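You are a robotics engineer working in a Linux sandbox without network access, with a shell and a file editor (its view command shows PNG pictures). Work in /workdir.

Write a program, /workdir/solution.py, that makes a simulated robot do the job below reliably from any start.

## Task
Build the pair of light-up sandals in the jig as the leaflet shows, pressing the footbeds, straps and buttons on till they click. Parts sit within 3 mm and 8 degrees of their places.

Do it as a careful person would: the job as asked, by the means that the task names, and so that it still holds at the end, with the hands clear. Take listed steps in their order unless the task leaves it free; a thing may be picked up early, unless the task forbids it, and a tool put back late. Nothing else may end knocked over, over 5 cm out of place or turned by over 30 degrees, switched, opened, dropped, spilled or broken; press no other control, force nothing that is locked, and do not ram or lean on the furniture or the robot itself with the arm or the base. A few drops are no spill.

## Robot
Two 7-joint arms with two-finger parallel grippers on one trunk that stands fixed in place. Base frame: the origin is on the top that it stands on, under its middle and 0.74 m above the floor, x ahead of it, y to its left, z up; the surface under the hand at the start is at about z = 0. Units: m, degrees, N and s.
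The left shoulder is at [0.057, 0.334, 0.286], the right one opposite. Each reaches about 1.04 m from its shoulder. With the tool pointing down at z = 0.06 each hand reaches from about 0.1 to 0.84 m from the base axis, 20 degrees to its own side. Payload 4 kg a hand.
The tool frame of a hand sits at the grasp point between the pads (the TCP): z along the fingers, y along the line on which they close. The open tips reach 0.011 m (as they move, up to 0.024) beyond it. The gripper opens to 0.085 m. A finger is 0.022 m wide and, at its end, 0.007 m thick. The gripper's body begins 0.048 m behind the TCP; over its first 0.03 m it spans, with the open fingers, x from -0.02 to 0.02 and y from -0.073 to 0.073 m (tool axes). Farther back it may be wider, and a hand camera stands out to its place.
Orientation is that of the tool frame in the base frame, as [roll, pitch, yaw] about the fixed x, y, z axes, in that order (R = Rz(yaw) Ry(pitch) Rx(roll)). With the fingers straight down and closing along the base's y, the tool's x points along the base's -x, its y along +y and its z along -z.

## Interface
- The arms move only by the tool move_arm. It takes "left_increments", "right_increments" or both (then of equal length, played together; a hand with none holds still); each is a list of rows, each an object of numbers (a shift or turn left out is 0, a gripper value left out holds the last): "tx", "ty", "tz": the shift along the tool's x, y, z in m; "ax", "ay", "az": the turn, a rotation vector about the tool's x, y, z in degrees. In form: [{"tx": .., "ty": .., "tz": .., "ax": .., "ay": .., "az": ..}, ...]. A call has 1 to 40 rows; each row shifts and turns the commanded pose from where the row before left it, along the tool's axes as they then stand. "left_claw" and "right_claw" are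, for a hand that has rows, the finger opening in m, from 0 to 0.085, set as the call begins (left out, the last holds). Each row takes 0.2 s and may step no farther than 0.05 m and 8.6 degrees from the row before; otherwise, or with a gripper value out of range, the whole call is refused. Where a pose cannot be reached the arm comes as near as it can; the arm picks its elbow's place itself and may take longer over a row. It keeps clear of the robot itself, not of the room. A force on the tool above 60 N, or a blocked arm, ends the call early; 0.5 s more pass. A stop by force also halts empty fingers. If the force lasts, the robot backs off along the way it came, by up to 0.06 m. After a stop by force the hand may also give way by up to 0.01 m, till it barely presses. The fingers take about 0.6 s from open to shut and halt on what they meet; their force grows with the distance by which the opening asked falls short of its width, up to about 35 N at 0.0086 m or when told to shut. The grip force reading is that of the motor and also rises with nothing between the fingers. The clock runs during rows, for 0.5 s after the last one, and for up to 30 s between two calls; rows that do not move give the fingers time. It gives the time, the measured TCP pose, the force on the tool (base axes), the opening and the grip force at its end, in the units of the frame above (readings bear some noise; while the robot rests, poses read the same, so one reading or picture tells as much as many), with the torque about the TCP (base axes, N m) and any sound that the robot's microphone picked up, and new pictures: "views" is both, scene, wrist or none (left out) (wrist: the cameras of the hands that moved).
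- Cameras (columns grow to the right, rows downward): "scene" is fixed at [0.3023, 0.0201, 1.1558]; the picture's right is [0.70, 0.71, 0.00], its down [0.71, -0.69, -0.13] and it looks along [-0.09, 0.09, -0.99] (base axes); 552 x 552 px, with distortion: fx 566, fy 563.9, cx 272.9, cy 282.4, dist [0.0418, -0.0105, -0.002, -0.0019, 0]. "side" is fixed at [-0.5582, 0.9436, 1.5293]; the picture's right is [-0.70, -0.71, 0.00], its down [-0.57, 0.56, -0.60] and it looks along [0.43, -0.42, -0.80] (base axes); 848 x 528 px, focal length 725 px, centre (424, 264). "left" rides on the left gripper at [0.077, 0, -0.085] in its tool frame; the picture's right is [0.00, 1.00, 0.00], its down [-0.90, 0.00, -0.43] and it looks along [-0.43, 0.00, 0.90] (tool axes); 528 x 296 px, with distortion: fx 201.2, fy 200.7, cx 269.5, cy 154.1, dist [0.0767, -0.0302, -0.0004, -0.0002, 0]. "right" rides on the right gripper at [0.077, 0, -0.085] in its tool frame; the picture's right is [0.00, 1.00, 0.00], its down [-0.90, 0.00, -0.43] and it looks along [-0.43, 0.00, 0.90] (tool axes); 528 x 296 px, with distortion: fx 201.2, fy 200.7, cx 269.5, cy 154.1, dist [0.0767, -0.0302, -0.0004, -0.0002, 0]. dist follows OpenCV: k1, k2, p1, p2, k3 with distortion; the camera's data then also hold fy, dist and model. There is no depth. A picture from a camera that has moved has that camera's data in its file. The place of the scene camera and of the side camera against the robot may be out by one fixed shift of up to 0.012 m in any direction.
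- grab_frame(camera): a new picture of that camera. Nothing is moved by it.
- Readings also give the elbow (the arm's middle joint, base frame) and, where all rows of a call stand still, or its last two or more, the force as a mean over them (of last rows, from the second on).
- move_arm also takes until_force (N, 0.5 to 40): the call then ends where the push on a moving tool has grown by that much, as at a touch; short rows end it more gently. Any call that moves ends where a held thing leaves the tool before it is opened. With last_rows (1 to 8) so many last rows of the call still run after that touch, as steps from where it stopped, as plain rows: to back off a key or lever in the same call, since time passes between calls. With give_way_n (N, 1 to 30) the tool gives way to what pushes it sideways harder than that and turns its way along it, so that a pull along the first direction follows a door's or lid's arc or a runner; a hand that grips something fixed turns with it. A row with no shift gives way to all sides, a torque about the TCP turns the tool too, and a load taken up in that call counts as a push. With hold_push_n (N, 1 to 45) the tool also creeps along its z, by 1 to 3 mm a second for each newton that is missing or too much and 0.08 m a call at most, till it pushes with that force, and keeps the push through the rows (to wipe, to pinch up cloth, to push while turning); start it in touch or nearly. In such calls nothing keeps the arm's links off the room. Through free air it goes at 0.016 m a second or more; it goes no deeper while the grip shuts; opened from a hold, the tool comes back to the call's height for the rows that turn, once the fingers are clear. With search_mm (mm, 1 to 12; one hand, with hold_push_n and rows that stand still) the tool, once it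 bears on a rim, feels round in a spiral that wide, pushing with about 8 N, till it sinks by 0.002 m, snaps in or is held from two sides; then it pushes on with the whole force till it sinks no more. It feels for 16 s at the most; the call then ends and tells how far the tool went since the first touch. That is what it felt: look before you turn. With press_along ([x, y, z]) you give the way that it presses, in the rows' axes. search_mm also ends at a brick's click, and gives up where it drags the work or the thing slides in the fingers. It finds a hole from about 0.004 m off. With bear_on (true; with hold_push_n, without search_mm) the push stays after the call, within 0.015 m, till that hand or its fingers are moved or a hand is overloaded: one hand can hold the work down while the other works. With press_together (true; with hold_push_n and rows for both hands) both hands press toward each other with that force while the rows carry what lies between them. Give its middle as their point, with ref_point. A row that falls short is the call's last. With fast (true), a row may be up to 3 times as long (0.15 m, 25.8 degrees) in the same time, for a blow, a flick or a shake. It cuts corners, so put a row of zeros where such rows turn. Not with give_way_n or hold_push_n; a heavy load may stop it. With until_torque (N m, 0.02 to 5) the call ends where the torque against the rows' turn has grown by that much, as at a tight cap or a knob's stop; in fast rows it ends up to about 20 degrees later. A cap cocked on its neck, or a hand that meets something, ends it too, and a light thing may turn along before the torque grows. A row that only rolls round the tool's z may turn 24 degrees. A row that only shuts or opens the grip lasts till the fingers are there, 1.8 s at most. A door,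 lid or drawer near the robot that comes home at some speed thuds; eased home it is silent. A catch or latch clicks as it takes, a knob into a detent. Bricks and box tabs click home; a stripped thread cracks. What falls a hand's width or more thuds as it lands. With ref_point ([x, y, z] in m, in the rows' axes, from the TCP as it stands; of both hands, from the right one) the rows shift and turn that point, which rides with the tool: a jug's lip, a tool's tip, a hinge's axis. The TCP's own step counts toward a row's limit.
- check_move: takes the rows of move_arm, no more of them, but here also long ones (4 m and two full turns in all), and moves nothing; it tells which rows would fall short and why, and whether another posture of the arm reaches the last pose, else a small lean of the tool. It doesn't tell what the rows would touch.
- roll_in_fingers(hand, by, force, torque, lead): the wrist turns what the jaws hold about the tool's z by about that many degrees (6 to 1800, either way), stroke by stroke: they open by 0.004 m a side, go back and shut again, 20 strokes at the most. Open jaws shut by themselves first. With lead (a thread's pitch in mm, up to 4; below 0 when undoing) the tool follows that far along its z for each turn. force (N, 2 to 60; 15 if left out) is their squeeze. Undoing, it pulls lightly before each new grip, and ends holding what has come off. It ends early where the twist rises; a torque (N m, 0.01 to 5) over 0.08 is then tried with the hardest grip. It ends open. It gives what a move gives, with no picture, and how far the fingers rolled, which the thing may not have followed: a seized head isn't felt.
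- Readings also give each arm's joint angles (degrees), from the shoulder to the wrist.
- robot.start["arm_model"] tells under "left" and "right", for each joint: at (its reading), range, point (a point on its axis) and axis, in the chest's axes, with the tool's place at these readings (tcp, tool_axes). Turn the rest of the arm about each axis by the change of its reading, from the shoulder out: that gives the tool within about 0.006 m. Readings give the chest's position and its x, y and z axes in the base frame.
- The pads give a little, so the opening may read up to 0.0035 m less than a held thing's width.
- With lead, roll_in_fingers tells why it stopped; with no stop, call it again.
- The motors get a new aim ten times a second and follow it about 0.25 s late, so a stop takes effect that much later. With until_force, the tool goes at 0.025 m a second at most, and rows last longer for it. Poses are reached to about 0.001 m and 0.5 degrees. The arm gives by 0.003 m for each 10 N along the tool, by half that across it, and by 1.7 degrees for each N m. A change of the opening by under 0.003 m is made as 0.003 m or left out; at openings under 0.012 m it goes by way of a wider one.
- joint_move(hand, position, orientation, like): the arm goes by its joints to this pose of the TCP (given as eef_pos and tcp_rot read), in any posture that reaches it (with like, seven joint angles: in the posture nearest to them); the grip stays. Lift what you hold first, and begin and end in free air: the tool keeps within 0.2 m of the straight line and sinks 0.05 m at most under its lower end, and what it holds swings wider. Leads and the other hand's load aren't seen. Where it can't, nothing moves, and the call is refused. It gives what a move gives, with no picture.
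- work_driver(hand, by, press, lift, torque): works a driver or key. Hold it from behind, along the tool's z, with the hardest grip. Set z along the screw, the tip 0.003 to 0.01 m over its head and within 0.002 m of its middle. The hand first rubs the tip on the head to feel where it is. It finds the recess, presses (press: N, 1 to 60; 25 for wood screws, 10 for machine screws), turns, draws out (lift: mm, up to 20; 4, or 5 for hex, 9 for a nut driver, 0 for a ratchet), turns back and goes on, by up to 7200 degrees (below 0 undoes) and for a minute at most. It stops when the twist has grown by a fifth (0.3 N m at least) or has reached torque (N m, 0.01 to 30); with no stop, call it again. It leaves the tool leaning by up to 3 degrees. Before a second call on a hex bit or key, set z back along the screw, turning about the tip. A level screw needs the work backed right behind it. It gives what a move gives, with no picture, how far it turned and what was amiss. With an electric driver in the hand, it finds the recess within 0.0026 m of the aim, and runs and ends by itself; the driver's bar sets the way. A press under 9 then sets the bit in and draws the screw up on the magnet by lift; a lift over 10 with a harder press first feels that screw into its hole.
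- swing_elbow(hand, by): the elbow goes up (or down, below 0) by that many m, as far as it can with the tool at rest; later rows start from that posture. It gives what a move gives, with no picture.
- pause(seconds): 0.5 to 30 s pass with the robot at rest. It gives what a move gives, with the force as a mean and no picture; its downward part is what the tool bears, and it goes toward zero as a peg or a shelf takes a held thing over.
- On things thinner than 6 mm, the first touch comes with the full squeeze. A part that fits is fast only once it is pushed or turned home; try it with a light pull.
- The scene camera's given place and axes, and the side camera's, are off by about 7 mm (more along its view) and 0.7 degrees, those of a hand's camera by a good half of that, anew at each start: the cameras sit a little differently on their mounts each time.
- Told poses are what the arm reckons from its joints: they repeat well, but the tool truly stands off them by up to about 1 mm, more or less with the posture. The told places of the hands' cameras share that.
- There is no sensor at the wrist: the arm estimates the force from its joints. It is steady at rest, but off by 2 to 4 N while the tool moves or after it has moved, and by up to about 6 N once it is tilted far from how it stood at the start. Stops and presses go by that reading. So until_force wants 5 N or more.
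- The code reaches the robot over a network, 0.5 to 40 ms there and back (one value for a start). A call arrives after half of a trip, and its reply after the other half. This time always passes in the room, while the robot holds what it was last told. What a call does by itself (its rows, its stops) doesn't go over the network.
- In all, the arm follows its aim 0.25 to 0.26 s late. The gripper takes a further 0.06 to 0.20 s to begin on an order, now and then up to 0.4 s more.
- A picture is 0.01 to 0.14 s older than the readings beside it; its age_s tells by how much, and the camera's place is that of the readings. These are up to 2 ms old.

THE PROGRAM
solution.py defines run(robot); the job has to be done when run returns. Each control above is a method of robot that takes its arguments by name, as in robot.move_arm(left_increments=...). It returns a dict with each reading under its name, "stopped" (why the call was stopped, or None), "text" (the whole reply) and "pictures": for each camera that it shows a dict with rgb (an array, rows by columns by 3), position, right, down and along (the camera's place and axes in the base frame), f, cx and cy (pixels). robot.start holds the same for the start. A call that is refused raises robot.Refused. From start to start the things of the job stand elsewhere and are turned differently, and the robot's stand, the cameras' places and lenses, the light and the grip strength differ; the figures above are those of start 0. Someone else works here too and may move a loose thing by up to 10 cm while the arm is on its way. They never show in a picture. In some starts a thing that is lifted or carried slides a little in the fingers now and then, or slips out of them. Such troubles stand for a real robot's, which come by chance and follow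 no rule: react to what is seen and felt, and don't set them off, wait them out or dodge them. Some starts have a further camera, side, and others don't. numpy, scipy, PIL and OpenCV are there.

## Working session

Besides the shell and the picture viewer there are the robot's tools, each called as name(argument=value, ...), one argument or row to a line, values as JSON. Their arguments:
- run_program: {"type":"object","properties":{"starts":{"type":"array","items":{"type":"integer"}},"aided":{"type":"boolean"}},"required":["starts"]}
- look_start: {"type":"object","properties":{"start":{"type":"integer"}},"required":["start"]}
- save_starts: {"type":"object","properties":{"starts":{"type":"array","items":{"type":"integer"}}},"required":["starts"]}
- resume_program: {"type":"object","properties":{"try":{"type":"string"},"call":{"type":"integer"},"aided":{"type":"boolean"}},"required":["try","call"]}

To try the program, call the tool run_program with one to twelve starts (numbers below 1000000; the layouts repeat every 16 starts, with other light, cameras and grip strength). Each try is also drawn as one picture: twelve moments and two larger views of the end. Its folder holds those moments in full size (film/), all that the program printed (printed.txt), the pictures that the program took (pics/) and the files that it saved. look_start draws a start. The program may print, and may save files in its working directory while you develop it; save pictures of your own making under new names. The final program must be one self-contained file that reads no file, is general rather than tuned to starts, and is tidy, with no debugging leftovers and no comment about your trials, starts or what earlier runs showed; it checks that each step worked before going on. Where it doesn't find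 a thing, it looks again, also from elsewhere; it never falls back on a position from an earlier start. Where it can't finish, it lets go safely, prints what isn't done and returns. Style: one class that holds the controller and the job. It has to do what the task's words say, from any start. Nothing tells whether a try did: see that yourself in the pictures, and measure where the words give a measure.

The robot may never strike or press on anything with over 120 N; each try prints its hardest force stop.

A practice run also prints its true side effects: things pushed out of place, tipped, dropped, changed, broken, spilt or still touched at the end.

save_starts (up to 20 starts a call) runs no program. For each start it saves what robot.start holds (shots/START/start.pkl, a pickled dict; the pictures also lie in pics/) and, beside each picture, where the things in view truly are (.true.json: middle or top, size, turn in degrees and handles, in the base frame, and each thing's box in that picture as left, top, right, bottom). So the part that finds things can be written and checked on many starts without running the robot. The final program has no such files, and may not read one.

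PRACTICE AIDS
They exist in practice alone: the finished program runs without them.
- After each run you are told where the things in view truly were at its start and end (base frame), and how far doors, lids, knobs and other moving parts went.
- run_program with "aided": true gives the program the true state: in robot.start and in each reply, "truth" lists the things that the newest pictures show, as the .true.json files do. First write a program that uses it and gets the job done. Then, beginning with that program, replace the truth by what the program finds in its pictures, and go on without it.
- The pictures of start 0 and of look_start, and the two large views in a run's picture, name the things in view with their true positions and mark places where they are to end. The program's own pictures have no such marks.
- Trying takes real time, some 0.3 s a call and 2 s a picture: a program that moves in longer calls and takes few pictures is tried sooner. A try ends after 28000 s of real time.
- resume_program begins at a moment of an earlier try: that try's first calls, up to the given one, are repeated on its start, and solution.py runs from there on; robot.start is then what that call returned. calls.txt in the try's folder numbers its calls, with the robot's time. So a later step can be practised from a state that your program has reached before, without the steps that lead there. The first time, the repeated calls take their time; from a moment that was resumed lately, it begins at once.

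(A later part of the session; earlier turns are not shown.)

```bash
cd /workdir && cat src/5_find.py
```

```text
    # ------------------------------------------------------------ finding the jig

    def spot_jig(self, view):
        """The jig's rough pose in this picture and its score: a dark plate with two light nests."""
        cell = 0.004
        xs, ys = np.arange(-0.1, 0.65, cell), np.arange(-0.6, 0.6, cell)
        grid = np.stack([*np.meshgrid(xs, ys), np.full((len(ys), len(xs)), JIG_TOP / 1000)], -1)
        rgb = cv2.remap(view["rgb"], self.project(view, grid).astype(np.float32), None, cv2.INTER_LINEAR)
        grey = rgb.max(2)
        seen = grey > 0
        if seen.mean() < 0.05:
            return 0.0, None
        dark = np.clip(3.6 - 5 * grey / np.median(grey[seen]), -1, 1) * seen
        best = 0.0, None
        for yaw in range(-102, -77, 3):
            def area(outline):
                corners = level(outline, 0) @ turn(Z, yaw).T / (1000 * cell) + 50
                return cv2.fillPoly(np.zeros((101, 101), np.float32), [np.int32(np.round(corners[:, :2]))], 1)

            plate, around = area(oblong(*np.multiply(JIG_HALF, 2))), area(oblong(*np.multiply(JIG_HALF, 2.3)))
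            nests = sum(area(sole_outline(side) + [x, 0]) for side, x in NEST_X.items())
            pattern = sum(weight * mask / mask.sum() for weight, mask in
                          ((0.5, plate - nests), (-0.3, nests), (-0.2, around - plate)))
            score = cv2.filter2D(dark, -1, pattern, borderType=cv2.BORDER_CONSTANT)
            row, column = np.unravel_index(score.argmax(), score.shape)
            if score.max() > best[0]:
                best = float(score.max()), frame([xs[column], ys[row], 0], yaw=yaw)
        return best

    def vantage(self, hands, target, distance, bearing, slant=0):
        """A picture of the target from a wrist camera that has a free sight of it, best at this bearing and lean."""
        paths, costs = [], []
        for yaw in range(-180, 180, 30):
            for lean in (0, 15, -25):
                tool = frame(rot=down(yaw, lean))
                sight = tool[:3, :3] @ turn(Y, -15) @ Z
                if (self.room_gap(target - np.outer(np.arange(0.03, distance, 0.02), sight)) > 0).all():
                    tool[:3, 3] = target - distance * sight - (tool @ CAMERA)[:3, 3]
                    paths.append([tool])
                    costs.append(abs(lean - slant) / 40 + abs(wrap(yaw - bearing)) / 30)
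        reached = paths and self.reach(hands, paths, np.array(costs), TRAVEL_FLOOR - 0.02)
        return self.look(reached[0]) if reached else None

    def find_jig(self, views):
        for attempt in range(5):
            score, pose = best_of([self.spot_jig(view) for view in views])
            self.jig = frame([0.22, 0, 0], yaw=-90) if pose is None else pose
            self.leaflet = self.jig @ frame(0.11 * Y)
            if score > 0.4:
                return
            view = self.vantage(["left"], np.array([0.15, 0.15 * (-1) ** attempt, 0]), 0.5, 45 * attempt)
            views = [self.look("scene")] + [view] * (view is not None)
        raise RuntimeError("the jig isn't to be seen")

    def learn_mount(self, hand, views):
        """How the hand's camera really sits and where the jig is, from the fingers and the jig in these views."""
        def fingers(mount):
            return [(view, view["tool"] @ mount, *view["hiders"][0], []) for view in views]

        def everything(mount, jig):
            return fingers(mount) + [(view, view["tool"] @ mount, self.jig_model, jig, view["hiders"]) for view in views]

        results = []
        for shift in 0.005 * np.vstack([np.zeros(3), np.eye(3), -np.eye(3), 2 * Z, -2 * Z]):
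            guess = self.mount[hand] @ frame(shift)
            delta, quality = self.adjust(lambda d: fingers(guess @ nudge(d)), np.repeat([0.008, 0.002], 3), (12, 6, 3, 2))
            results.append((quality, guess @ nudge(delta)))
        mount, results = best_of(results)[1], []
        sigma = np.array([0.003] * 3 + [0.015] * 3 + [0.01, 0.01, 0.002, 1e-6, 1e-6, 0.1])
        for view in views:
            jig = self.spot_jig(dict(view, camera=view["tool"] @ mount))[1]
            jig = self.jig if jig is None else jig
            delta, quality = self.adjust(lambda d: everything(mount @ nudge(d[:6]), jig @ nudge(d[6:])), sigma,
                                         (8, 8, 5, 3, 2))
            results.append((quality, mount @ nudge(delta[:6]), jig @ nudge(delta[6:])))
        return best_of(results)

    def spot_leaflet(self, views):
        """The score and pose of the leaflet's stand by its print in these views; the origin is under its front edge."""
        sheet, shades, results = leaflet_print(), [], []
        for view in views:
            free = ~self.silhouette(view, view["hiders"], 15) if view["hiders"] else np.ones(view["rgb"].shape[:2])
            shades.append(np.float32(np.dstack([np.log(cv2.blur(view["rgb"].mean(2), (3, 3)) + 10) * free, free])))
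        plane = 0.005 * np.stack([*np.meshgrid(np.arange(-58, 68), np.arange(60)), np.zeros((60, 126))], -1)
        for ahead, yaw in itertools.product(np.arange(0.11, 0.3, 0.004), range(-14, 15, 2)):
            pose, ink, count = self.jig @ frame([0, ahead, 0], yaw=yaw), 0, 0.1
            points = carry(pose @ frame(rot=turn(X, LEAFLET_TILT)), plane)
            for view, shade in zip(views, shades):
                flat = cv2.remap(shade, np.float32(self.project(view, points)), None, cv2.INTER_LINEAR)
                around = cv2.blur(flat, (19, 17))
                ink += (around[..., 0] / (around[..., 1] + 1e-4) * flat[..., 1] - flat[..., 0]).clip(-0.4, 0.4)
                count += flat[..., 1]
            scores = cv2.matchTemplate(ink / np.sqrt(count), sheet, cv2.TM_CCOEFF_NORMED)[0]
            results.append((scores.max(), pose @ frame((0.005 * scores.argmax() - 0.08) * X)))
        return best_of(results)

    def find_leaflet(self, views):
        """Place the leaflet by these views, or else by new ones; gives the views that it took."""
        for bearing in (0, 90, -90, 0):
            score, pose = self.spot_leaflet(views)
            if score > 0.33:
                self.leaflet = pose
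                return views
            view = self.vantage(SIDES, carry(self.jig, np.array([0.02, 0.15, 0.29])), 0.2, bearing)
            views = views + [view] * (view is not None)
        raise RuntimeError("the leaflet isn't to be seen")

    def calibrate(self, hand):
        """Learn how the hand's camera sits from pictures of the jig, and give those pictures."""
        views = []
        for bearings in ((0, 100, -100), (50, -50, 180)):
            views += filter(None, [self.vantage([hand], self.jig[:3, 3], 0.25, bearing) for bearing in bearings])
            quality, mount, jig = self.learn_mount(hand, views) if views else (0, None, None)
            if quality > (0.75 if len(views) < 4 else 0.5):
                self.mount[hand], self.jig = mount, jig
                return [dict(view, camera=view["tool"] @ mount) for view in views]
        raise RuntimeError(f"the {hand} hand's camera doesn't make out the jig")

    # ------------------------------------------------------------ finding the parts

    @staticmethod
    def darkness(view, covered):
        """From 0 to 1: how much darker than the bench around it each grey spot is."""
        grey = view["rgb"].max(2)
        plain = (np.ptp(view["rgb"], axis=2) < 0.15 * grey + 8) & ~covered
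        bench = np.float32(plain & (grey > 0.6 * np.median(grey[~covered])))
        around = cv2.blur(grey * bench, (61, 61)) / (cv2.blur(bench, (61, 61)) + 1e-3)
        return np.clip(0.5 + 4 * (0.62 - grey / (around + 1)), 0, 1) * plain

    def patches(self, view, mask, covered):
        """The mask's patches that lie whole on the bench; those close together count as one."""
        count, ids, stats, middles = cv2.connectedComponentsWithStats(np.uint8(mask))
        edge = np.pad(covered[1:-1, 1:-1], 1, constant_values=True)
        eye, groups = view["camera"][:3, 3], []
        for i in sorted(range(1, count), key=lambda i: -stats[i, 4]):
            place = self.on_level(view, middles[i], 0.01)
            across, ahead, _ = carry(inv(self.jig), place)
            if stats[i, 4] > 3 and abs(across) < 0.65 and -0.38 < ahead < 0.35 and length(place - eye) < 0.55:
                near = [members for first, members in groups if length(first - place) < 0.016]
                near[0].append(i) if near else groups.append((place, [i]))
        for place, members in groups:
            patch = np.isin(ids, members)
            if not (patch & edge).any() and self.room_gap(np.linspace(place, eye, 20)).min() > -0.015:
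                yield patch

    def lay_over(self, view, model, pose, seen, window, centred):
        """How well the model's colours cover those seen in the window; if centred, it is first shifted onto them."""
        labels = self.draw(view, [(model, pose)], window, 2 if max(window[2:]) > 50 else 4)
        drawn = cv2.blur(cv2.resize(TINTS[labels], window[2:], interpolation=cv2.INTER_AREA), (3, 3))
        if length(drawn).sum() < 1:
            return 0.0, pose
        if centred:
            ours, theirs = (middle_of(length(image)) + window[:2] for image in (drawn, seen))
            drawn = cv2.warpAffine(drawn, np.c_[np.eye(2), theirs - ours], window[2:])
            z = carry(pose, model["dots"])[:, 2].mean()
            pose = frame(self.on_level(view, theirs, z) - self.on_level(view, ours, z)) @ pose
        return 1 - 1.5 * length(drawn - seen).sum() / (length(drawn) + length(seen)).sum(), pose

    def recognise(self, view, kinds, tint, patch):
        """(score, kind, pose) for each of these kinds that may be what makes the patch."""
        left, top, width, height = cv2.boundingRect(np.uint8(patch))
        pad = max(width, height) // 3 + 4
        window = (left - pad, top - pad, width + 2 * pad, height + 2 * pad)
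        seen = np.float32(tint * cv2.dilate(np.uint8(patch), np.ones((3, 3)))[..., None])
        seen = cv2.blur(cv2.warpAffine(seen, np.c_[np.eye(2), -np.array(window[:2])], window[2:]), (2, 2))
        for kind in kinds:
            model, turns, guesses = kind["model"], kind["period"] > 30, []
            place = self.on_level(view, middle_of(np.float32(patch)), model["dots"][:, 2].mean()) * [1, 1, 0]
            for yaw in range(0, kind["period"], 12) if turns else [0]:
                pose = frame(place, yaw=yaw) @ frame(-model["dots"].mean(0) * [1, 1, 0])
                size = np.ptp(self.project(view, carry(pose, model["dots"][::3])), axis=0)
                if (abs(size - [width, height]) < 0.3 * size.max() + 3).all():
                    guesses.append(self.lay_over(view, model, pose, seen, window, True))
            for overlap, pose in sorted(guesses, key=lambda guess: -guess[0])[:2]:
                if overlap > 0.15:
                    pose, quality = self.fit(view, model, pose, (5, 5, 0, 0, 0, 15 * turns), (4, 3, 2))
                    yield (2 * self.lay_over(view, model, pose, seen, window, False)[0] + quality) / 3, kind, pose

    def recognise_outsole(self, view, kinds, patch):
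        """(score, kind, pose) for each outsole whose round pocket may be this patch."""
        place = self.on_level(view, middle_of(np.float32(patch)), 0.01) * [1, 1, 0]
        scale = view["focal"][0] / length(place - view["camera"][:3, 3])
        if not 0.012 < math.sqrt(patch.sum()) / scale < 0.045:
            return
        spots = np.array([(x, y, BED_FLOOR) for y in (-20, -11, -2, -50, -62) for x in (-18, 0, 18)]) / 1000
        guesses = []
        for yaw in range(0, 360, 4):
            pose = frame(place, yaw=yaw) @ frame([0, -0.0415, 0])
            at = np.float32(self.project(view, carry(pose, spots))).reshape(-1, 3, 2)
            grey = cv2.remap(view["rgb"], at, None, cv2.INTER_LINEAR).min(2)
            guesses.append(((grey[:, ::2].min(1) - grey[:, 1]).mean() / (grey.mean() + 20), pose))
        contrast, pose = best_of(guesses)
        for kind in kinds if contrast > 0.3 else []:
            fitted, quality = self.fit(view, kind["model"], pose, (5, 5, 0, 0, 0, 8), (6, 4, 3, 2))
            yield quality, kind, fitted

    def silhouette(self, view, things, grow):
        return cv2.dilate(np.uint8(self.draw(view, things) > 0), np.ones((grow, grow))) > 0

    def detect(self, view):
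        """The loose parts that this picture shows."""
        hue, saturation, value = np.moveaxis(cv2.cvtColor(view["rgb"], cv2.COLOR_RGB2HSV), 2, 0)
        saturation = saturation * value / (value + 15)
        tint = np.dstack([np.cos(np.radians(hue)), np.sin(np.radians(hue)), 0 * hue])
        tint *= np.clip((saturation - 0.1) / 0.4, 0, 1)[..., None]
        covered, parts = self.silhouette(view, view["hiders"], 7), []
        known = covered | self.silhouette(view, [(self.jig_model["plate"], self.jig), *self.bodies(self.built())], 3)
        for family, (low, high, least, enough) in FAMILIES.items():
            kinds = [kind for kind in self.kinds.values() if kind["family"] == family]
            mask = ((hue - low) % 360 < (high - low) % 360) & (saturation > least) & (covered | ~known)
            if family == "dark":
                things = self.bodies([part for part in parts + self.loose if part["kind"]["family"] != family])
                dark = self.darkness(view, known | self.silhouette(view, things + view["hiders"], 3))
                mask, tint = dark > 0.5, dark[..., None] * Z
            for patch in self.patches(view, mask, covered):
                results = list(self.recognise_outsole(view, kinds, patch) if family == "brown"
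                               else self.recognise(view, kinds, tint, patch))
                if results and best_of(results)[0] > enough:
                    score, kind, pose = best_of(results)
                    worth = score - length((pose - view["camera"])[:3, 3]) - 0.5 * (family == "dark")
                    parts.append(dict(kind=kind, pose=pose, worth=worth))
        return parts

    # ------------------------------------------------------------ keeping stock

    @staticmethod
    def bodies(parts):
        return [(part["kind"]["model"], part["pose"]) for part in parts]

    def built(self):
        return [part for sandal in self.sandals.values() for part in sandal.values()]

    @staticmethod
    def overlap(a, b):
        """Whether the middle of one part lies on the other."""
        dots = [np.float32(carry(part["pose"], part["kind"]["model"]["dots"][::4])[:, :2]) for part in (a, b)]
        return length((a["pose"] - b["pose"])[:2, 3]) < 0.12 and any(
            cv2.pointPolygonTest(cv2.convexHull(p), q.mean(0).tolist(), True) > -0.008 for p, q in (dots, dots[::-1]))

    def take_stock(self, view):
        """Merge what this picture shows into the list of loose parts, and mark that piece of bench as seen.

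        While a part is known to have fallen, nothing new is taken at first sight: it may lie any way up."""
        for part in self.detect(view):
            olds = [old for old in self.loose if self.overlap(old, part)]
            if all(part["worth"] > old["worth"] - 0.1 for old in olds) and (olds or not self.fallen):
                self.loose = [old for old in self.loose if not self.overlap(old, part)] + [part]
        cells, eye = carry(self.jig, self.cells), view["camera"][:3, 3]
        free = ~self.silhouette(view, view["hiders"] + self.bodies(self.built()), 25)
        odd = self.unexplained(view, [paint for paint in PAINTS if paint != "brown"])[0] > 0.7
        odd = cv2.dilate(cv2.erode(np.uint8(odd), np.ones((3, 3))), np.ones((21, 21)))
        free, odd = (cv2.remap(np.float32(image), np.float32(self.project(view, cells))[None], None, cv2.INTER_NEAREST)[0]
                     for image in (np.pad(free[15:-15, 15:-15], 15), odd))
        near = np.clip((0.5 - length(cells - eye)) / 0.2, 0, 1)
        near *= self.room_gap(np.linspace(cells + 0.01 * Z, eye, 12)).min(0) > 0
        self.unseen = np.maximum(self.unseen * (1 - 0.9 * free * near), 3 * odd * near * self.interest)

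    def forget(self, part):
        self.loose = [other for other in self.loose if other is not part]

    def lose(self, place, fallen=False):
        """The part being worked on is somewhere around this place."""
        self.last_place = place * [1, 1, 0]
        self.fallen |= fallen
        around = np.exp(-(length(carry(self.jig, self.cells) - self.last_place) / 0.15) ** 2)
        self.unseen, self.interest = self.unseen + 2 * around, np.maximum(self.interest, around)

    def search(self):
        """Look at the piece of bench that is least known, the nearer to the last place the better; gives the view."""
        cells = carry(self.jig, self.cells)
        self.unseen *= self.room_gap(cells) > 0
        near = np.exp(-(length(cells[:, None] - cells) / 0.09) ** 2)
        best = (near @ self.unseen * (self.unseen > 0) * np.exp(-length(cells - self.last_place) / 0.5)).argmax()
        self.unseen *= 1 - 0.5 * near[best]
        self.interest *= 1 - 0.7 * near[best]
        view = self.vantage(SIDES, cells[best], 0.29, self.random.uniform(-180, 180))
        if view is not None:
            self.take_stock(view)
        return view

    def stock(self, kind):
        """The likeliest loose parts of this kind, as many as are still needed, and whether that is all of them."""
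        count = sum(name == kind["name"] for _, name in self.todo())
        parts = sorted((part for part in self.loose if part["kind"] is kind), key=lambda part: -part["worth"])
        return parts[:count], len(parts) >= count

    def survey(self):
        """Look over the bench till all the parts have been seen."""
        self.last_place = self.jig[:3, 3]
        for _ in range(24):
            if self.unseen.max() < 1.5 and all(self.stock(kind)[1] for kind in self.kinds.values()):
                break
            view = self.search()
            self.last_place = self.last_place if view is None else view["camera"][:3, 3] * [1, 1, 0]

    def find(self, kind):
        """The loose part of this kind that is nearest to the last place; None if there is none."""
        studied = []
        for _ in range(30):
            if self.stock(kind)[1] and not self.fallen:
                break
            view = self.search()
            if view is not None and (self.fallen or not self.stock(kind)[1]):
                clues = [clue for clue in self.clues(view, kind) if sum(length(clue - old) < 0.03 for old in studied) < 2]
                if clues:
                    studied.append(min(clues, key=lambda clue: length(clue - self.last_place)))
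                    self.study(kind, studied[-1])
        return min(self.stock(kind)[0], key=lambda part: length(part["pose"][:3, 3] - self.last_place), default=None)

    # ------------------------------------------------------------ finding a part that has fallen

    def unexplained(self, view, paints):
        """How well each spot fits one of these paints, where no known part does or stands in the way; and where."""
        known = self.loose + [part for part in self.built() if set(paints) & set(part["kind"]["paints"])
                              or part["kind"]["model"]["dots"][:, 2].max() + part["pose"][2, 3] > 0.04]
        clear = ~self.silhouette(view, view["hiders"] + self.bodies(known), 7)
        return np.max([self.likeness(view["rgb"], paint) for paint in paints], axis=0) * clear, clear

    def clues(self, view, kind):
        return []
```

```bash
cd /workdir && cat src/6_pick.py
```

```text
    # ------------------------------------------------------------ planning a grip

    def obstacles(self, parts, around):
        """Points on the jig and on these parts within the gripper's span of a place."""
        dots = np.vstack([carry(pose, model["dots"]) for model, pose in [(self.jig_model, self.jig), *self.bodies(parts)]])
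        return dots[length((dots - around)[:, :2]) < np.minimum(0.11 + 2 * dots[:, 2], 0.2)]

    @staticmethod
    def finger_room(tool, width, dots):
        """Least distance of these points from the gripper as it straddles something of this width."""
        half, tip = width / 2 + MARGIN, tip_reach(width)
        x, y, z = carry(inv(tool), dots).T
        boxes = [(0, 0.011, half + 0.008, tip), (0, 0.009, half + 0.019, tip - 0.014), (0, 0.02, half + 0.032, tip - 0.036),
                 (0, 0.04, 0.073, -0.048), (0.078, 0.023, 0.025, -0.072), (-0.04, 0.028, 0.03, -0.097)]
        return math.sqrt(min(((abs(x - middle) - deep).clip(0) ** 2 + (abs(y) - wide).clip(0) ** 2
                              + (z - end).clip(0) ** 2).min(initial=0.01) for middle, deep, wide, end in boxes))

    def fitting_holds(self, kind, pose, dots, yaws=None):
        """(cost, tool pose, width) for the ways to take an upright part so that it can be fitted."""
        point, width, along_x = kind["grip"]
        for yaw in yaws or range(0, 360, min(kind["period"], 180)):
            options = []
            for offset in (0, 0.004, -0.004):
                tool = pose @ frame(point, down(yaw + 90 * along_x)) @ frame([offset, 0, -tip_reach(width)])
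                room = self.finger_room(tool, width, dots)
                if room > 0.001:
                    options.append((150 * abs(offset) + 2 * math.exp(-room / 0.004), tool, width))
            if options:
                yield min(options, key=lambda option: option[0])

    def fetching_holds(self, kind, pose, dots):
        """Likewise for the ways to take a part, however it lies, so that it can be set down more nearly upright."""
        own = carry(pose, kind["model"]["dots"])
        for (point, width, along_x), yaw, lean in itertools.product(
                kind["handles"], range(0, 360, min(kind["period"], 180)), (0, 14, -14, 26, -26, 38, 47, *LEANS)):
            axis, tip = pose[:3, :3] @ turn(Z, yaw + 90 * along_x) @ Y, tip_reach(width)
            slope, options = math.degrees(math.asin(np.clip(axis[2], -1, 1))), []
            rot = down(math.degrees(math.atan2(-axis[0], axis[1]))) @ turn(X, -slope) @ turn(Y, lean)
            wanted = upright_lean(rot.T @ pose[:3, :3])
            cost = abs(lean) / 36 + abs(slope) / 20 + abs(wanted - np.clip(wanted, *LEANS)) / 12
            for offset, depth in itertools.product((0, 0.004, -0.004, 0.008, -0.008), (0.007, 0.001)):
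                tool = frame(carry(pose, point), rot) @ frame([offset, 0, depth - tip])
                tool = raised(tool, max(own[:, 2].min() + 0.002 - tip_height(tool, width), 0))
                x, _, z = carry(inv(tool) @ pose, point)
                inset = min(0.0095 - abs(x), tip - z)
                if abs(slope) < 35 and inset > -0.0015:
                    options.append((cost + 100 * abs(x) + math.exp(-inset / 0.002), tool))
            for cost, tool in sorted(options, key=lambda option: option[0]):
                _, y, z = carry(inv(tool), own).T
                near = np.vstack([dots, own[(abs(y) > width / 2 + 0.002) & (z < tip - 0.014) | (z < -0.045)]])
                room = self.finger_room(tool, width, near)
                if room > 0.001 and self.finger_room(raised(tool, 0.02), width, near) > 0.001:
                    yield cost + 2 * math.exp(-room / 0.004), tool, width
                    break

    def seat(self, side, kind):
        """Where a part belongs."""
        sandal = self.sandals[side]
        if "stud" in kind:
            strap = sandal[kind["stud"]]
            return strap["pose"] @ frame((kind["seat"] - strap["kind"]["seat"]) * Z)
        if sandal:
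            return sandal[side + " outsole"]["pose"] @ frame(kind["seat"])
        return self.jig @ frame(np.array([NEST_X[side], 0, NEST_FLOOR]) / 1000)

    def ways_in(self, side, kind, grip):
        """Paths of the tool down to the part's seat, for a part that lies so in the hand, and how crowded they are."""
        seat, support = self.seat(side, kind), self.sandals[side].get(kind.get("stud"))
        dots = self.obstacles([part for part in self.built() if part is not support], seat[:3, 3])
        tools = [twin @ inv(grip) for twin in twins(kind, seat)]
        lowest = 0 if kind["force"] else kind["inside"]
        rooms = [self.finger_room(raised(tool, lowest), kind["grip"][1], dots) for tool in tools]
        return [[raised(tool, LIFT - seat[2, 3]), tool] for tool in tools], 2 * np.exp(-np.array(rooms) / 0.004)

    def onward_costs(self, side, kind, grips):
        """For each hand and each of these grips, the cost of taking the part to its seat."""
        paths, crowding = (np.concatenate(column) for column in zip(*(self.ways_in(side, kind, grip) for grip in grips)))
        return np.array([(self.rank(hand, paths, kind["grip"][1])[0] + crowding).reshape(len(grips), -1).min(1)
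                         for hand in SIDES])

    def approach(self, side, part):
        """Bring a hand above the part, if possible in a grip in which it can fit it: (hand, grip, width, final)."""
        kind, pose = part["kind"], part["pose"]
        dots = self.obstacles([other for other in self.loose + self.built() if other is not part], pose[:3, 3])
        for final in (True, False) if on_bench(pose) else [False]:
            holds = [hold for hold in (self.fitting_holds if final else self.fetching_holds)(kind, pose, dots)
                     if all(length(twist(inv(hold[1]) @ tool) * np.repeat([20, 1], 3)) > 0.3 for tool in self.shunned)]
            if holds:
                costs, tools, widths = zip(*holds)
                grips = [inv(tool) @ pose for tool in tools]
                costs = np.array(costs) + (self.onward_costs(side, kind, grips) if final else 0)
                reached = self.reach(SIDES, [[raised(tool, LIFT), tool] for tool in tools], costs,
                                     openings=np.array(widths) + 2 * MARGIN)
                if reached:
                    return reached[0], grips[reached[1]], widths[reached[1]], final
        self.shunned = []
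        self.forget(part)
        self.lose(pose[:3, 3])
        raise RuntimeError("no hand can get at it")

    # ------------------------------------------------------------ picking up and putting down

    def look_again(self, hand, part):
        """The part as a new picture shows it, or None."""
        view, kind = self.look(hand), part["kind"]
        self.forget(part)
        self.take_stock(view)
        for other in self.loose:
            if other["kind"] is kind and length((other["pose"] - part["pose"])[:3, 3]) < 0.02:
                return other
        pose, quality = self.fit(view, kind["model"], part["pose"], (3, 3, 0, 0, 0, 5 * (kind["period"] > 30)))
        if quality < 0.6 or any(self.overlap(other, part) for other in self.loose):
            return None
        self.loose.append(dict(part, pose=pose))
        return self.loose[-1]

    def hover(self, side, part):
        """Hold open fingers above the part, seen anew if it can be: (part, hand, grip, width, final)."""
        for _ in range(4):
            hand, grip, width, final = self.approach(side, part)
            self.straddle = width + 2 * MARGIN
            self.move(hand, claw=self.straddle, rest=2)
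            seen = self.look_again(hand, part) if on_bench(part["pose"]) else part
            if seen is None and any(self.overlap(other, part) for other in self.loose):
                break
            part = seen or part
            part["pose"] = min(twins(part["kind"], part["pose"]),
                               key=lambda pose: length(twist(inv(self.aim[hand] @ grip) @ pose)[3:]))
            tool = part["pose"] @ inv(grip)
            miss = twist(inv(self.aim[hand]) @ raised(tool, LIFT))
            dots = self.obstacles([other for other in self.loose + self.built() if other is not part], tool[:3, 3])
            if length(miss[:3]) < 0.008 and length(miss[3:]) < 0.2 and self.finger_room(tool, width, dots) > 0.0005:
                return part, hand, grip, width, final
        self.lose(part["pose"][:3, 3])
        raise RuntimeError("it isn't where it was")

    def look_closely(self, hand, part):
        """The part with its pose as it is seen from just above; raises if it isn't there."""
        kind, pose, sure = part["kind"], part["pose"], any(part is other for other in self.loose)
        pose, quality = self.fit(self.look(hand), kind["model"], pose, (2, 2, 0, 0, 0, 6 * (kind["period"] > 30)),
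                                 (5, 3, 2) if sure else (8, 5, 3, 2))
        if quality < (0.4 if sure else 0.55):
            self.rise(hand)
            pose, part = part["pose"], sure and self.look_again(hand, part)
            if not part or length((part["pose"] - pose)[:3, 3]) > 0.002:
                self.lose(pose[:3, 3])
                raise RuntimeError("it isn't where it was")
        part["pose"] = pose
        return part

    def pick(self, side, part):
        """Take the part up; tells whether the grip is one in which it can be fitted."""
        self.last_place = part["pose"][:3, 3]
        part, hand, grip, width, final = self.hover(side, part)
        kind, tool = part["kind"], part["pose"] @ inv(grip)
        self.shunned.append(tool)
        above = carry(part["pose"], kind["model"]["dots"])[:, 2].max() - tip_height(tool, width) + 0.016
        touched = self.move(hand, raised(tool, above), rest=1, until_force=7)
        if not touched and on_bench(part["pose"]):
            part = self.look_closely(hand, part)
            tool = part["pose"] @ inv(grip)
            self.move(hand, raised(tool, above))
        self.forget(part)
        if touched or self.move(hand, tool, step=0.004, until_force=7) or not self.grasp(hand, kind, grip, width, tool):
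            self.lose(part["pose"][:3, 3], fallen=True)
            raise RuntimeError("the fingers didn't get hold of it")
        self.move(hand, raised(self.aim[hand], 0.01), step=0.004)
        self.rise(hand)
        if final:
            self.see_load(self.look(hand))
        return final

    def grasp(self, hand, kind, grip, width, tool):
        """Close the fingers, which are meant to be at this tool pose; tells whether they hold the part."""
        for _ in range(4):
            before = self.opening(hand)
            self.move(hand, claw=width - SQUEEZE, rest=3)
            if abs(self.opening(hand) - before) < 0.0003:
                break
        if self.is_empty(hand, width) or self.opening(hand) > width + 0.005:
            return False
        grip = nudge(twist(inv(self.tool(hand)) @ tool) * [1, 0, 1, 0, 1, 0]) @ grip
        self.held = dict(hand=hand, kind=kind, grip=grip, width=width, gap=self.opening(hand))
        self.feel_load()
        return True

    def is_empty(self, hand, width):
        return self.reading[hand + "_finger_force"] < 1.5 or self.opening(hand) < max(width - SQUEEZE, 0) + 0.0005

    def feel_load(self):
        """Follow the held part as it squashes or springs back between the fingers; raises if it is gone."""
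        held, hand = self.held, self.held["hand"]
        force, gap = self.reading[hand + "_finger_force"], self.opening(hand)
        if self.is_empty(hand, held["width"]):
            self.held = None
            self.lose(self.tool(hand)[:3, 3], fallen=True)
            raise RuntimeError("it slipped out of the fingers")
        grip = raised(held["grip"], tip_reach(gap) - tip_reach(held["gap"]))
        share = min((gap + force / PAD_STIFFNESS) / held["width"], 1)
        held.update(grip=grip, gap=gap, model=squashed(held["kind"]["model"], grip, share))

    def see_load(self, view):
        """Update how the part lies in the hand from this picture; gives how far it has shifted."""
        held, tool = self.held, view["tool"]
        dots, before = held["model"]["dots"], tool @ held["grip"]
        spread = ((0.7, 0.5, 0.1, 0.2, 0.4, 1) if held["kind"]["period"] == 360 else
                  (0.7, 0.03, 0.05, 0.03, 0.2, 0.4 if np.ptp(dots) > 0.045 else 0.03))
        pose, quality = self.fit(view, held["model"], before, spread, (4, 3, 2), tool @ frame(tip_reach(held["gap"]) * Z))
        if quality < 0.3:
            return 0.0
        held["grip"], view["hiders"][1] = inv(tool) @ pose, (held["model"], pose)
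        return length(carry(pose, dots) - carry(before, dots)).max()

    def let_go(self, hand):
        self.held = None
        self.move(hand, claw=max(self.straddle, self.opening(hand)), rest=2)
        self.rise(hand)

    def rise(self, hand):
        """Go straight up, slowly at first, to the height for travelling."""
        centres, radii = self.balls(hand, self.joints(hand)[None], self.opening(hand))
        missing = LIFT - (centres[0, :, 2] - radii).min()
        if missing > 0.006:
            heights = np.r_[0.004, 0.009, 0.015, np.arange(0.03, missing, 0.02), missing, missing].clip(0, missing)
            self.play(hand, [raised(self.aim[hand], height) for height in heights])

    def get_clear(self):
        """Free the working hand from whatever it was doing; it keeps what it holds properly."""
        if self.active and not self.held and self.reading[self.active + "_finger_force"] > 1:
            self.let_go(self.active)
        elif self.active:
            self.rise(self.active)

    def free_poses(self, kind, rest):
        """Poses on the bench in which a part that rests so would lie clear of everything, with their costs."""
        tree = cKDTree(np.vstack([carry(pose, model["dots"])[:, :2] for model, pose in
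                                  [(self.jig_model, self.jig), *self.bodies(self.loose + self.built())]]))
        dots = carry(rest, kind["model"]["dots"][::len(kind["model"]["dots"]) // 60 + 1])
        for cell, unseen in zip(self.cells, self.unseen):
            place = carry(self.jig, cell) * [1, 1, 0]
            if abs(cell[1]) < 0.25 and abs(cell[0]) < 0.55 and abs(cell[:2]).max() > 0.12:
                spans = [length((place - arm["shoulder"])[:2]) for arm in self.arms.values()]
                for yaw in range(0, 360, 45):
                    points = carry(frame(place, yaw=yaw), dots)
                    room = min(tree.query(points[:, :2])[0].min(), self.room_gap(points).min())
                    if room > 0.015:
                        awkward = sum(max(0.3 - span, span - 0.62, 0) for span in spans)
                        yield 10 * awkward + unseen + 2 * math.exp(-room / 0.02), frame(place, yaw=yaw) @ rest

    def set_aside(self, side):
        """Put the held part down on a free spot, as nearly upright as the hand can lean.

        If it is upright and meant for a side, the spot is one from which a hand can take it to its seat."""
        hand, kind, grip, width = (self.held[key] for key in ("hand", "kind", "grip", "width"))
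        wanted = upright_lean(grip)
        for attempt in range(8):
            lean = np.clip(wanted, *np.multiply(LEANS, 1 - attempt // 2 * 0.2))
            rest = frame(rot=down(0, lean)) @ grip
            upright, dots = abs(lean - wanted) < 10, carry(rest, kind["model"]["dots"])
            rest = frame([*-dots.mean(0)[:2], -dots[:, 2].min()]) @ rest
            above = max(-tip_height(rest @ inv(grip), width), 0)
            spots = sorted(self.free_poses(kind, rest), key=lambda spot: spot[0] + self.random.uniform(0, 0.5 + attempt))
            paths, costs, regrips = [], [], []
            for cost, pose in spots[:120]:
                tool, dots = raised(pose @ inv(grip), above), self.obstacles(self.loose + self.built(), pose[:3, 3])
                flat = frame(pose[:3, 3] * [1, 1, 0], yaw=heading(pose))
                holds = list(self.fitting_holds(kind, flat, dots, (0, 180)))
                if len(holds) == 2 and self.finger_room(tool, width, dots) > 0.006:
                    paths.append([raised(tool, LIFT), tool])
                    costs.append(cost + holds[0][0])
                    regrips += [[raised(hold[1], LIFT), hold[1]] for hold in holds]
                    next_grips = [inv(hold[1]) @ flat for hold in holds]
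            if paths and side and upright:
                again = np.array([self.rank(other, regrips, OPEN)[0].reshape(-1, 2) for other in SIDES])
                costs = costs + (again + self.onward_costs(side, kind, next_grips)[:, None]).min((0, 2)).clip(0, 20)
            reached = paths and self.reach([hand], paths, np.array(costs))
            if reached and self.put_down(paths[reached[1]][1], upright):
                return
        raise RuntimeError("there is no free spot for it")

    def put_down(self, tool, upright):
        """Lower the held part to the bench and let go of it, unless a new picture shows something in the way."""
        hand, kind, width, pose = self.held["hand"], self.held["kind"], self.held["width"], tool @ self.held["grip"]
        self.take_stock(self.look(hand))
        dots = self.obstacles(self.loose, tool[:3, 3])
        gap = cKDTree(carry(pose, kind["model"]["dots"])[:, :2]).query(dots[:, :2])[0].min(initial=1)
        if gap < 0.008 or self.finger_room(tool, width, dots) < 0.003:
            return False
        self.move(hand, raised(tool, 0.025))
        self.move(hand, raised(tool, -0.006), step=0.003, until_force=5)
        self.last_place = pose[:3, 3] * [1, 1, 0]
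        if upright and abs(self.tool(hand) - tool)[2, 3] < 0.004:
            self.loose.append(dict(kind=kind, pose=frame(self.last_place, yaw=heading(pose)), worth=1.0))
        else:
            self.lose(self.last_place, fallen=True)
        self.let_go(hand)
        return True
```

```bash
cd /workdir && cat src/7_place.py src/9_end.py dev.py solution.py; cat py build.py ed.py
```

```text
    # ------------------------------------------------------------ fitting a part

    def see_support(self, view, side, kind):
        """Update the poses of the jig and all in it from what the part goes into or onto, or from its neighbour."""
        side = side if self.sandals[side] else self.other(side)
        sandal = self.sandals[side]
        support = sandal.get(kind.get("stud", side + " outsole"))
        model, before = (support["kind"]["model"], support["pose"]) if support else (self.jig_model, self.jig)
        if support and kind["family"] != "brown" and "stud" not in kind:
            model = outsole_shape(side, min(len(sandal) - bool(self.held), 3))
        pose, quality = self.fit(view, model, before, (1.5, 1.5, 0.1, 0.03, 0.03, 1), (4, 3, 2),
                                 others=self.bodies([part for part in self.built() if part is not support]))
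        if quality < 0.3:
            raise RuntimeError("its seat isn't where it should be")
        self.jig = pose @ inv(before) @ self.jig
        for part in self.built():
            part["pose"] = pose @ inv(before) @ part["pose"]

    def align(self, side, hand, kind):
        """Look at the part and its seat; gives the pose of the tool at which the part would sit in it."""
        view = self.look(hand)
        if self.see_load(view) > 0.0025:
            raise RuntimeError("it has slid in the fingers")
        self.see_support(view, side, kind)
        return min((seat @ inv(self.held["grip"]) for seat in twins(kind, self.seat(side, kind))),
                   key=lambda tool: length(twist(inv(self.aim[hand]) @ tool)[3:]))

    def enter(self, hand, kind, home):
        """Lower the part over its seat, at one spot after the other, till it goes past the rim."""
        for x, y in [(0, 0), *circle(0.0009, 6)[[0, 3, 1, 4, 2, 5]], *circle(0.0018, 12)]:
            spot = home @ frame([x, y, 0])
            self.move(hand, raised(spot, kind["entry"] + 0.0034))
            if self.sink(hand, raised(spot, kind["inside"])):
                return
            self.move(hand, raised(self.aim[hand], 0.004))
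        raise RuntimeError("it doesn't go into its seat")

    def push(self, hand, force):
        """Push straight down till a click is heard or the force is reached, then ease off."""
        for _ in range(round(force / STIFFNESS / 0.002) + 3):
            if self.clicked or self.lag(hand) * STIFFNESS > force:
                break
            self.move(hand, raised(self.aim[hand], -0.002))
        self.move(hand, raised(self.aim[hand], max(self.lag(hand) - 0.0005, 0)), step=0.004)

    def press_from_above(self, hand, kind, seat):
        """Press the part home with the finger tips."""
        y, top, opening = np.array(kind["top"]) / 1000
        tool = frame(carry(seat, np.array([0, y, top + tip_reach(opening)])), self.aim[hand][:3, :3])
        self.move(hand, claw=opening, rest=3)
        self.move(hand, raised(tool, 0.012))
        self.move(hand, raised(tool, 0.002), step=0.003)
        self.push(hand, 38)
        self.rise(hand)

    def place(self, side):
        hand, kind = self.held["hand"], self.held["kind"]
        paths, crowding = self.ways_in(side, kind, self.held["grip"])
        if not self.reach([hand], paths, crowding):
            raise RuntimeError("the hand can't get to its seat")
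        home = self.align(side, hand, kind)
        self.move(hand, raised(home, kind["entry"] + 0.008), rest=4)
        home = self.align(side, hand, kind)
        self.clicked = False
        self.enter(hand, kind, home)
        if kind["force"]:
            self.push(hand, kind["force"])
        self.let_go(hand)
        if "top" in kind and not self.clicked:
            self.press_from_above(hand, kind, self.seat(side, kind))
        self.inspect(side, hand, kind)

    def inspect(self, side, hand, kind):
        """Count the part as fitted if a new picture shows it in its seat."""
        view = self.look(hand)
        view["hiders"].append((kind["model"], self.seat(side, kind)))
        self.see_support(view, side, kind)
        seat = self.seat(side, kind)
        pose, quality = self.fit(view, kind["model"], seat, (1.5, 1.5, 0.1, 0.03, 0.03, 3 * (kind["period"] > 30)),
                                 others=self.bodies(self.built()))
        self.sandals[side][kind["name"]] = dict(kind=kind, pose=seat if self.sandals[side] else pose)

    # ------------------------------------------------------------ the job

    def install(self, side, kind):
        """Bring a part of this kind to its seat, beginning again from wherever it lies after a mishap."""
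        self.last_place, self.shunned = carry(self.jig, X * (-0.4 if side == "left" else 0.4)), []
        for _ in range(14):
            try:
                self.get_clear()
                if self.held:
                    self.set_aside(side)
                part = self.find(kind)
                if part is None:
                    break
                if self.pick(side, part):
                    return self.place(side)
            except RuntimeError as trouble:
                self.note(f"{kind['name']} for the {side} sandal: {trouble}")
        raise RuntimeError(f"the {kind['name']} for the {side} sandal couldn't be fitted")

    def todo(self):
        return [(side, step.format(side)) for step in STEPS for side in SIDES
                if step.format(side) not in self.sandals[side]]

    def prepare(self):
        """Find the jig and the leaflet, learn how both hands' cameras sit, and find the parts."""
        views = [self.as_view(name, picture) for name, picture in self.robot.start["pictures"].items()]
        self.find_jig(views)
        views = self.find_leaflet([view for view in views if view["name"] in SIDES])
        self.park("right")
        close_ups = self.calibrate("left") + self.calibrate("right")
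        self.find_leaflet([dict(view, camera=view["tool"] @ self.mount[view["name"]]) for view in views])
        for view in close_ups:
            self.take_stock(view)
        self.survey()

    def finish(self):
        """Put down what is still in the hand, and take the hands clear."""
        for _ in range(3):
            try:
                self.get_clear()
                if self.held:
                    self.set_aside(None)
                return self.active and self.park(self.active)
            except RuntimeError as trouble:
                self.note(trouble)

    def build(self):
        try:
            self.prepare()
            for side, name in self.todo():
                self.install(side, self.kinds[name])
        except RuntimeError as trouble:
            self.note(trouble)
        self.finish()
        left = [f"{name} of the {side} sandal" for side, name in self.todo()]
        self.note("not done: " + ", ".join(left) if left else "both sandals are built")



def run(robot):
    Cobbler(robot).build()
"""Recording wrapper and replay robot (development only)."""
import pickle, sys, traceback, numpy as np
np.set_printoptions(precision=2,suppress=True,linewidth=220)
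class Recorder:
    def __init__(s,robot,start=None):
        s._r=robot; s.start=start or robot.start; s.Refused=robot.Refused; s._f=open('log.pkl','wb'); pickle.dump(('start',{},start or robot.start),s._f); s.n=0
    def __getattr__(s,name):
        def call(**kw):
            s.n+=1
            try: out=getattr(s._r,name)(**kw)
            except s.Refused as e:
                pickle.dump((name,kw,str(e)),s._f); s._f.flush(); s.refusals=s.__dict__.get('refusals',0)+1; raise
            pickle.dump((name,kw,out),s._f); s._f.flush(); return out
        return call
def records(path):
    out=[]
    with open(path,'rb') as f:
        while True:
            try: out.append(pickle.load(f))
            except (EOFError,pickle.UnpicklingError): return out
            if isinstance(out[-1],tuple) and out[-1][0]=='offset': out+=[('skip',{},'')]*(out.pop()[2])
class End(BaseException): pass
class Replay:
    class Refused(Exception): pass
        s.log=records(path); s.start=s.log[0][2]; s.n=0
    def __getattr__(s,name):
        def call(**kw):
            s.n+=1
            if s.n>=len(s.log) or s.log[s.n][0]!=name: raise End(f'call {s.n}: {name}')
            out=s.log[s.n][2]
            if isinstance(out,str): raise s.Refused(out)
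            return out
        return call
import types, cv2
def views(path,mounts=None):
    """Cobbler and {call number: view} of a recorded run."""
    import main
    L=records(path); c=main.Cobbler(types.SimpleNamespace(start=L[0][2])); V={}
    if mounts: c.mount.update(mounts)
    for i,(n,kw,out) in enumerate(L):
        if isinstance(out,str): continue
        if 'left_eef_pos' in out: c.reading=out
        if n=='grab_frame': V[i]=c.as_view(kw['camera'],out['pictures'][kw['camera']])
    return c,V,L
def overlay(c,v,things,centre=None,half=(264,148),scale=2,others=(),cam=None,colors=[(0,255,0),(255,0,255),(255,255,0),(0,255,255)]):
    from main import inv,carry
    cam=v['camera'] if cam is None else cam
    ctr=np.array([264,148.]) if centre is None else c.pixels(v,carry(inv(cam),np.array(centre,float))); half=np.broadcast_to(half,2)
    M=np.array([[scale,0,(half[0]-ctr[0])*scale],[0,scale,(half[1]-ctr[1])*scale]])
    im=cv2.warpAffine(v['rgb'],M,(int(2*half[0]*scale),int(2*half[1]*scale)),flags=cv2.INTER_CUBIC).clip(0,255).astype(np.uint8)
    for k,(m,P) in enumerate(things):
        p=c.outline(v,m,inv(cam)@P,[(a,inv(cam)@b) for a,b in others if a is not m])[0]; at=c.pixels(v,carry(inv(cam)@P,p))
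        for a in at@M[:,:2].T+M[:,2]: cv2.circle(im,tuple(np.round(a*16).astype(int).tolist()),12,colors[k%len(colors)],-1,cv2.LINE_AA,4)
    return im

def traced(base):
    """Subclass that writes what it does into out.txt and its fits into fits.pkl."""
    import main, time
    from main import twist, inv, heading, length
    class T(base):
        patience=10
        def __init__(s,robot):
            s.out=open('out.txt','w'); s.fits=open('fits.pkl','wb'); s.t0=time.time(); s.depth=0; s.ctx=[]
            base.__init__(s,robot)
        def w(s,*a):
            print(f"{s.robot.n:4d} {s.reading['time']:6.1f} r{time.time()-s.t0:4.0f}",'  '*len(s.ctx),*a,file=s.out,flush=True)
        def note(s,*a):
            s.w('NOTE',*a)
            base.note(s,f'#{s.robot.n}',*[str(x)[:130] for x in a]); s.notes=getattr(s,'notes',0)+1
            if s.notes>s.patience: raise End()
        def fit(s,view,model,pose,spread,*a,**k):
            P,q=base.fit(s,view,model,pose,spread,*a,**k)
            who=sys._getframe(1).f_code.co_name
            if not who.startswith('recognise'):
                d=twist(inv(pose)@P); s.w('fit',who,'q%.2f'%q,'d',d[:3]*1e3,np.degrees(d[3:]),'at',P[:3,3]*1e3,'%.1f'%heading(P))
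                pickle.dump(dict(n=s.robot.n,who=who,view={k_:v for k_,v in view.items() if k_!='rgb'},model=model,before=pose,pose=P,q=q,others=k.get('others',())),s.fits); s.fits.flush()
            return P,q
        def play(s,hand,poses,claw=None,**how):
            try: return base.play(s,hand,poses,claw,**how)
            finally:
                r=s.reading; who=[f.name for f in traceback.extract_stack()[-4:-1] if f.name not in('move','play')][-1]
                extra={k:v for k,v in r.items() if not k.startswith(('left','right','chest')) and k not in('text','time','pictures','truth') and v}
                s.w(who,hand[0],'z%.1f'%(s.tool(hand)[2,3]*1e3),'err',(s.tool(hand)-s.aim[hand])[:3,3]*1e3,'F',r[hand+'_contact_force'],'w%.1f'%(r[hand+'_gripper_width']*1e3),'g',r[hand+'_finger_force'],extra or '')
    def wrapm(name,show):
        def f(s,*a,**k):
            s.w('>',name,show(s,*a)); s.ctx.append(name)
            try: return getattr(super(T,s),name)(*a,**k)
            finally: s.ctx.pop()
        setattr(T,name,f)
    def snap(s,side,kind):
        pack=lambda p:dict(p,kind=p['kind']['name'])
        st={k:getattr(s,k) for k in STATE}; st.update(loose=[pack(p) for p in s.loose],sandals={a:{n:pack(p) for n,p in d.items()} for a,d in s.sandals.items()})
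        pickle.dump(st,open(f'state_{s.robot.n}.pkl','wb'))
        return f"==== {side} {kind['name']}"
    wrapm('install',snap)
    wrapm('pick',lambda s,side,p:f"{p['pose'][:2,3]*1e3} {heading(p['pose']):.0f} worth {p['worth']:.2f}")
    wrapm('place',lambda s,*a:'')
    wrapm('set_aside',lambda s,*a:'')
    wrapm('press_from_above',lambda s,*a:'')
    wrapm('search',lambda s,*a:'')
    wrapm('enter',lambda s,h,k,home:f"home z {home[2,3]*1e3:.1f}")
    wrapm('travel',lambda s,h,t,q:f"{h} {t[:3,3]*1e3} yaw {heading(t):.0f} lean {np.degrees(np.arccos(-t[2,2].clip(-1,1))):.0f}")
    return T

STATE='reading aim resting mount jig leaflet unseen active straddle arms random last_place interest'.split()
def resumed(cls,robot,run,n):
    """cls in the state that it had at call n of that run."""
    import glob
    d=rundir(run); r=Recorder(robot,pickle.load(open(d+'/log.pkl','rb'))[2]); r.n=n
    pickle.dump(('offset',{},n),r._f)
    c=cls(r); st=pickle.load(open(f'{d}/state_{n}.pkl','rb')); un=lambda p:dict(p,kind=c.kinds[p['kind']])
    c.__dict__.update(st); c.loose=[un(p) for p in c.loose]; c.sandals={a:{k:un(p) for k,p in x.items()} for a,x in c.sandals.items()}
    c.prepare=lambda:True
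    return c

def go(c):
    import time
    t=time.time()
    try: c.build()
    except End: print('gave up')
    print('refusals',c.robot.__dict__.get('refusals',0),'real %.0f'%(time.time()-t))

def rundir(key):
    import glob
    a,_,b=key.partition('_')
    return glob.glob(f'/workdir/runs/{int(a):03d}_start{b or "*"}')[0]

def offline(run,n,cls=None):
    """A Cobbler in the state of call n of that run, without a robot."""
    import main
    d=rundir(run); start=pickle.load(open(d+'/log.pkl','rb'))[2]
    c=(cls or main.Cobbler)(types.SimpleNamespace(start=start)); st=pickle.load(open(f'{d}/state_{n}.pkl','rb')); un=lambda p:dict(p,kind=c.kinds[p['kind']])
    arms=c.arms; c.__dict__.update(st); c.arms=arms; c.loose=[un(p) for p in c.loose]; c.sandals={a:{k:un(p) for k,p in x.items()} for a,x in c.sandals.items()}
    return c
import sys; sys.path.insert(0,'/workdir')
from main import *
import dev
def run(robot):
    dev.go(dev.traced(Cobbler)(dev.Recorder(robot)))
#!/bin/sh
PYTHONPATH=/workdir:$PYTHONPATH exec python3 "$@"
import glob
open('/workdir/main.py','w').write(''.join(open(f).read() for f in sorted(glob.glob('/workdir/src/*.py'))).rstrip()+'\n')
"""rep(file, old, new): exact single replacement"""
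def rep(f,a,b):
    p='/workdir/src/'+f; s=open(p).read(); assert s.count(a)==1,(f,s.count(a),a[:60]); open(p,'w').write(s.replace(a,b))
def between(f,a,b,new):
    p='/workdir/src/'+f; s=open(p).read(); i=s.index(a); j=s.index(b,i) if b else len(s); open(p,'w').write(s[:i]+new+s[j:])
```

```bash
cd /workdir && cat sim.py; cat tmp/why.py; cat tmp/stock.py; cat so.py fv.py; ls runs | tail -20; du -sh runs; df -h . | tail -1
```

```text
"""Kinematic dry run: a fake robot that replays nothing, to catch exceptions up to the first picture."""
import sys,types,numpy as np,tools,dev
from main import *
for s in map(int,sys.argv[1:]):
    st=tools.load(s); c=Cobbler(types.SimpleNamespace(start=st))
    views=[c.as_view(n,p) for n,p in st['pictures'].items()]; c.find_jig(views); c.find_leaflet([v for v in views if v['name'] in SIDES])
    got=[]; c.travel=lambda h,t,q:(got.append(c.route(h,q,True)),True)[1]; c.look=lambda h:1
    c.park('right'); print(s,[c.vantage([h],c.jig[:3,3],0.25,b) for h in SIDES for b in (0,100,-100)],[None if g is None else len(g) for g in got])
import sys,dev,main,numpy as np,pickle
from main import *
run,n=sys.argv[1],int(sys.argv[2]); name=sys.argv[3]; P=np.array([float(sys.argv[4]),float(sys.argv[5]),0])/1000; yaw=float(sys.argv[6])
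c=dev.offline(run,n); kind=c.kinds[name]; pose=frame(P,yaw=yaw)
print('jig',c.jig[:3,3])
for p in c.loose:
    if length(p['pose'][:3,3]-P)<0.2: print(p['kind']['name'],p['pose'][:2,3]*1e3,heading(p['pose']))
dots=c.obstacles([p for p in c.loose if length(p['pose'][:3,3]-P)>0.01],P)
for dd,lab in ((dots,'with neighbours'),(dots[:0],'alone')):
  H=list(c.holds(kind,pose,False,dd)); print(lab,len(H))
  for hand in SIDES:
    costs,_=c.rank(hand,[[raised(t,LIFT),t] for _,t,_ in H],np.array([w for *_,w in H])+0.006)
    c2,_=c.rank(hand,[[t] for _,t,_ in H],np.array([w for *_,w in H])+0.006)
    for (k,t,w),a,b in zip(H,costs,c2):
        if np.isfinite(b): print(hand,'w',w,'z',t[:3,2].round(2),'x',t[:3,0].round(2),'%.1f %.1f'%(a,b))
import sys,dev,main,numpy as np
from main import *
run,n=sys.argv[1],int(sys.argv[2])
c=dev.offline(run,n)
for p in sorted(c.loose,key=lambda p:p['kind']['name']): print('%-14s'%p['kind']['name'],(p['pose'][:2,3]*1e3).round(),round(heading(p['pose'])),'%.2f'%p['worth'])
print('jig',c.jig[:3,3]*1e3,heading(c.jig),'leaflet',(inv(c.jig)@c.leaflet)[:2,3]*1e3,heading(inv(c.jig)@c.leaflet))
"""so.py run from to [regex] : compact log"""
import sys,glob,re
run=__import__("dev").rundir(sys.argv[1]); a,b=int(sys.argv[2]),int(sys.argv[3])
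for l in open(run+'/out.txt'):
    n=int(l[:4])
    if a<=n<=b and (len(sys.argv)<5 or re.search(sys.argv[4],l)):
        t=re.sub(r'\s+',' ',l[18:]).replace('[ ','[').replace(' ]',']').strip()
        print(n,t[:170])
"""fv.py run call [call...] : overlays of the fits made at these calls"""
import sys,glob,pickle,cv2,types,numpy as np,dev,tools,main
from main import *
run=dev.rundir(sys.argv[1]); F=dev.records(run+'/fits.pkl'); c=Cobbler.__new__(Cobbler); ims=[]
opts=[a for a in sys.argv[2:] if '=' in a]; o=dict(a.split('=') for a in opts)
L=dev.records(run+'/log.pkl')
for n in [int(a) for a in sys.argv[2:] if '=' not in a]:
    fs=[f for f in F if f['n']==n]; rgb=L[n][2]['pictures'][L[n][1]['camera']]['rgb'].astype(np.float32)
    if not fs: ims.append(cv2.resize(rgb.astype(np.uint8),None,fx=1.5,fy=1.5)); continue
    v=dict(fs[0]['view'],rgb=rgb); sc=float(o.get('s',1.5)); half=(396/sc,222/sc)
    things=[] if 'raw' in o else [(f['model'],f['pose']) for f in fs]
    im=dev.overlay(c,v,things,centre=None if sc==1.5 else fs[int(o.get('c',0))*(len(fs)>1)]['pose'][:3,3],half=half,scale=sc,others=[*v['hiders'],*fs[-1]['others']])
    cv2.putText(im,f"{n} "+' '.join(f"{f['who']} {f['q']:.2f}" for f in fs),(5,15),0,0.5,(255,255,0)); ims.append(im[:444,:792])
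tools.save('a',tools.grid(ims,min(2,len(ims))))
007_start9
008_start4
009_start4
010_start4
011_start4
012_start4
013_start4
014_start4
015_start4
016_start0
016_start1
016_start2
017_start10
017_start11
017_start12
017_start14
017_start16
017_start17
017_start7
017_start8
1.5G	runs
/dev/vda        252G  2.9G   79G   4% /
```

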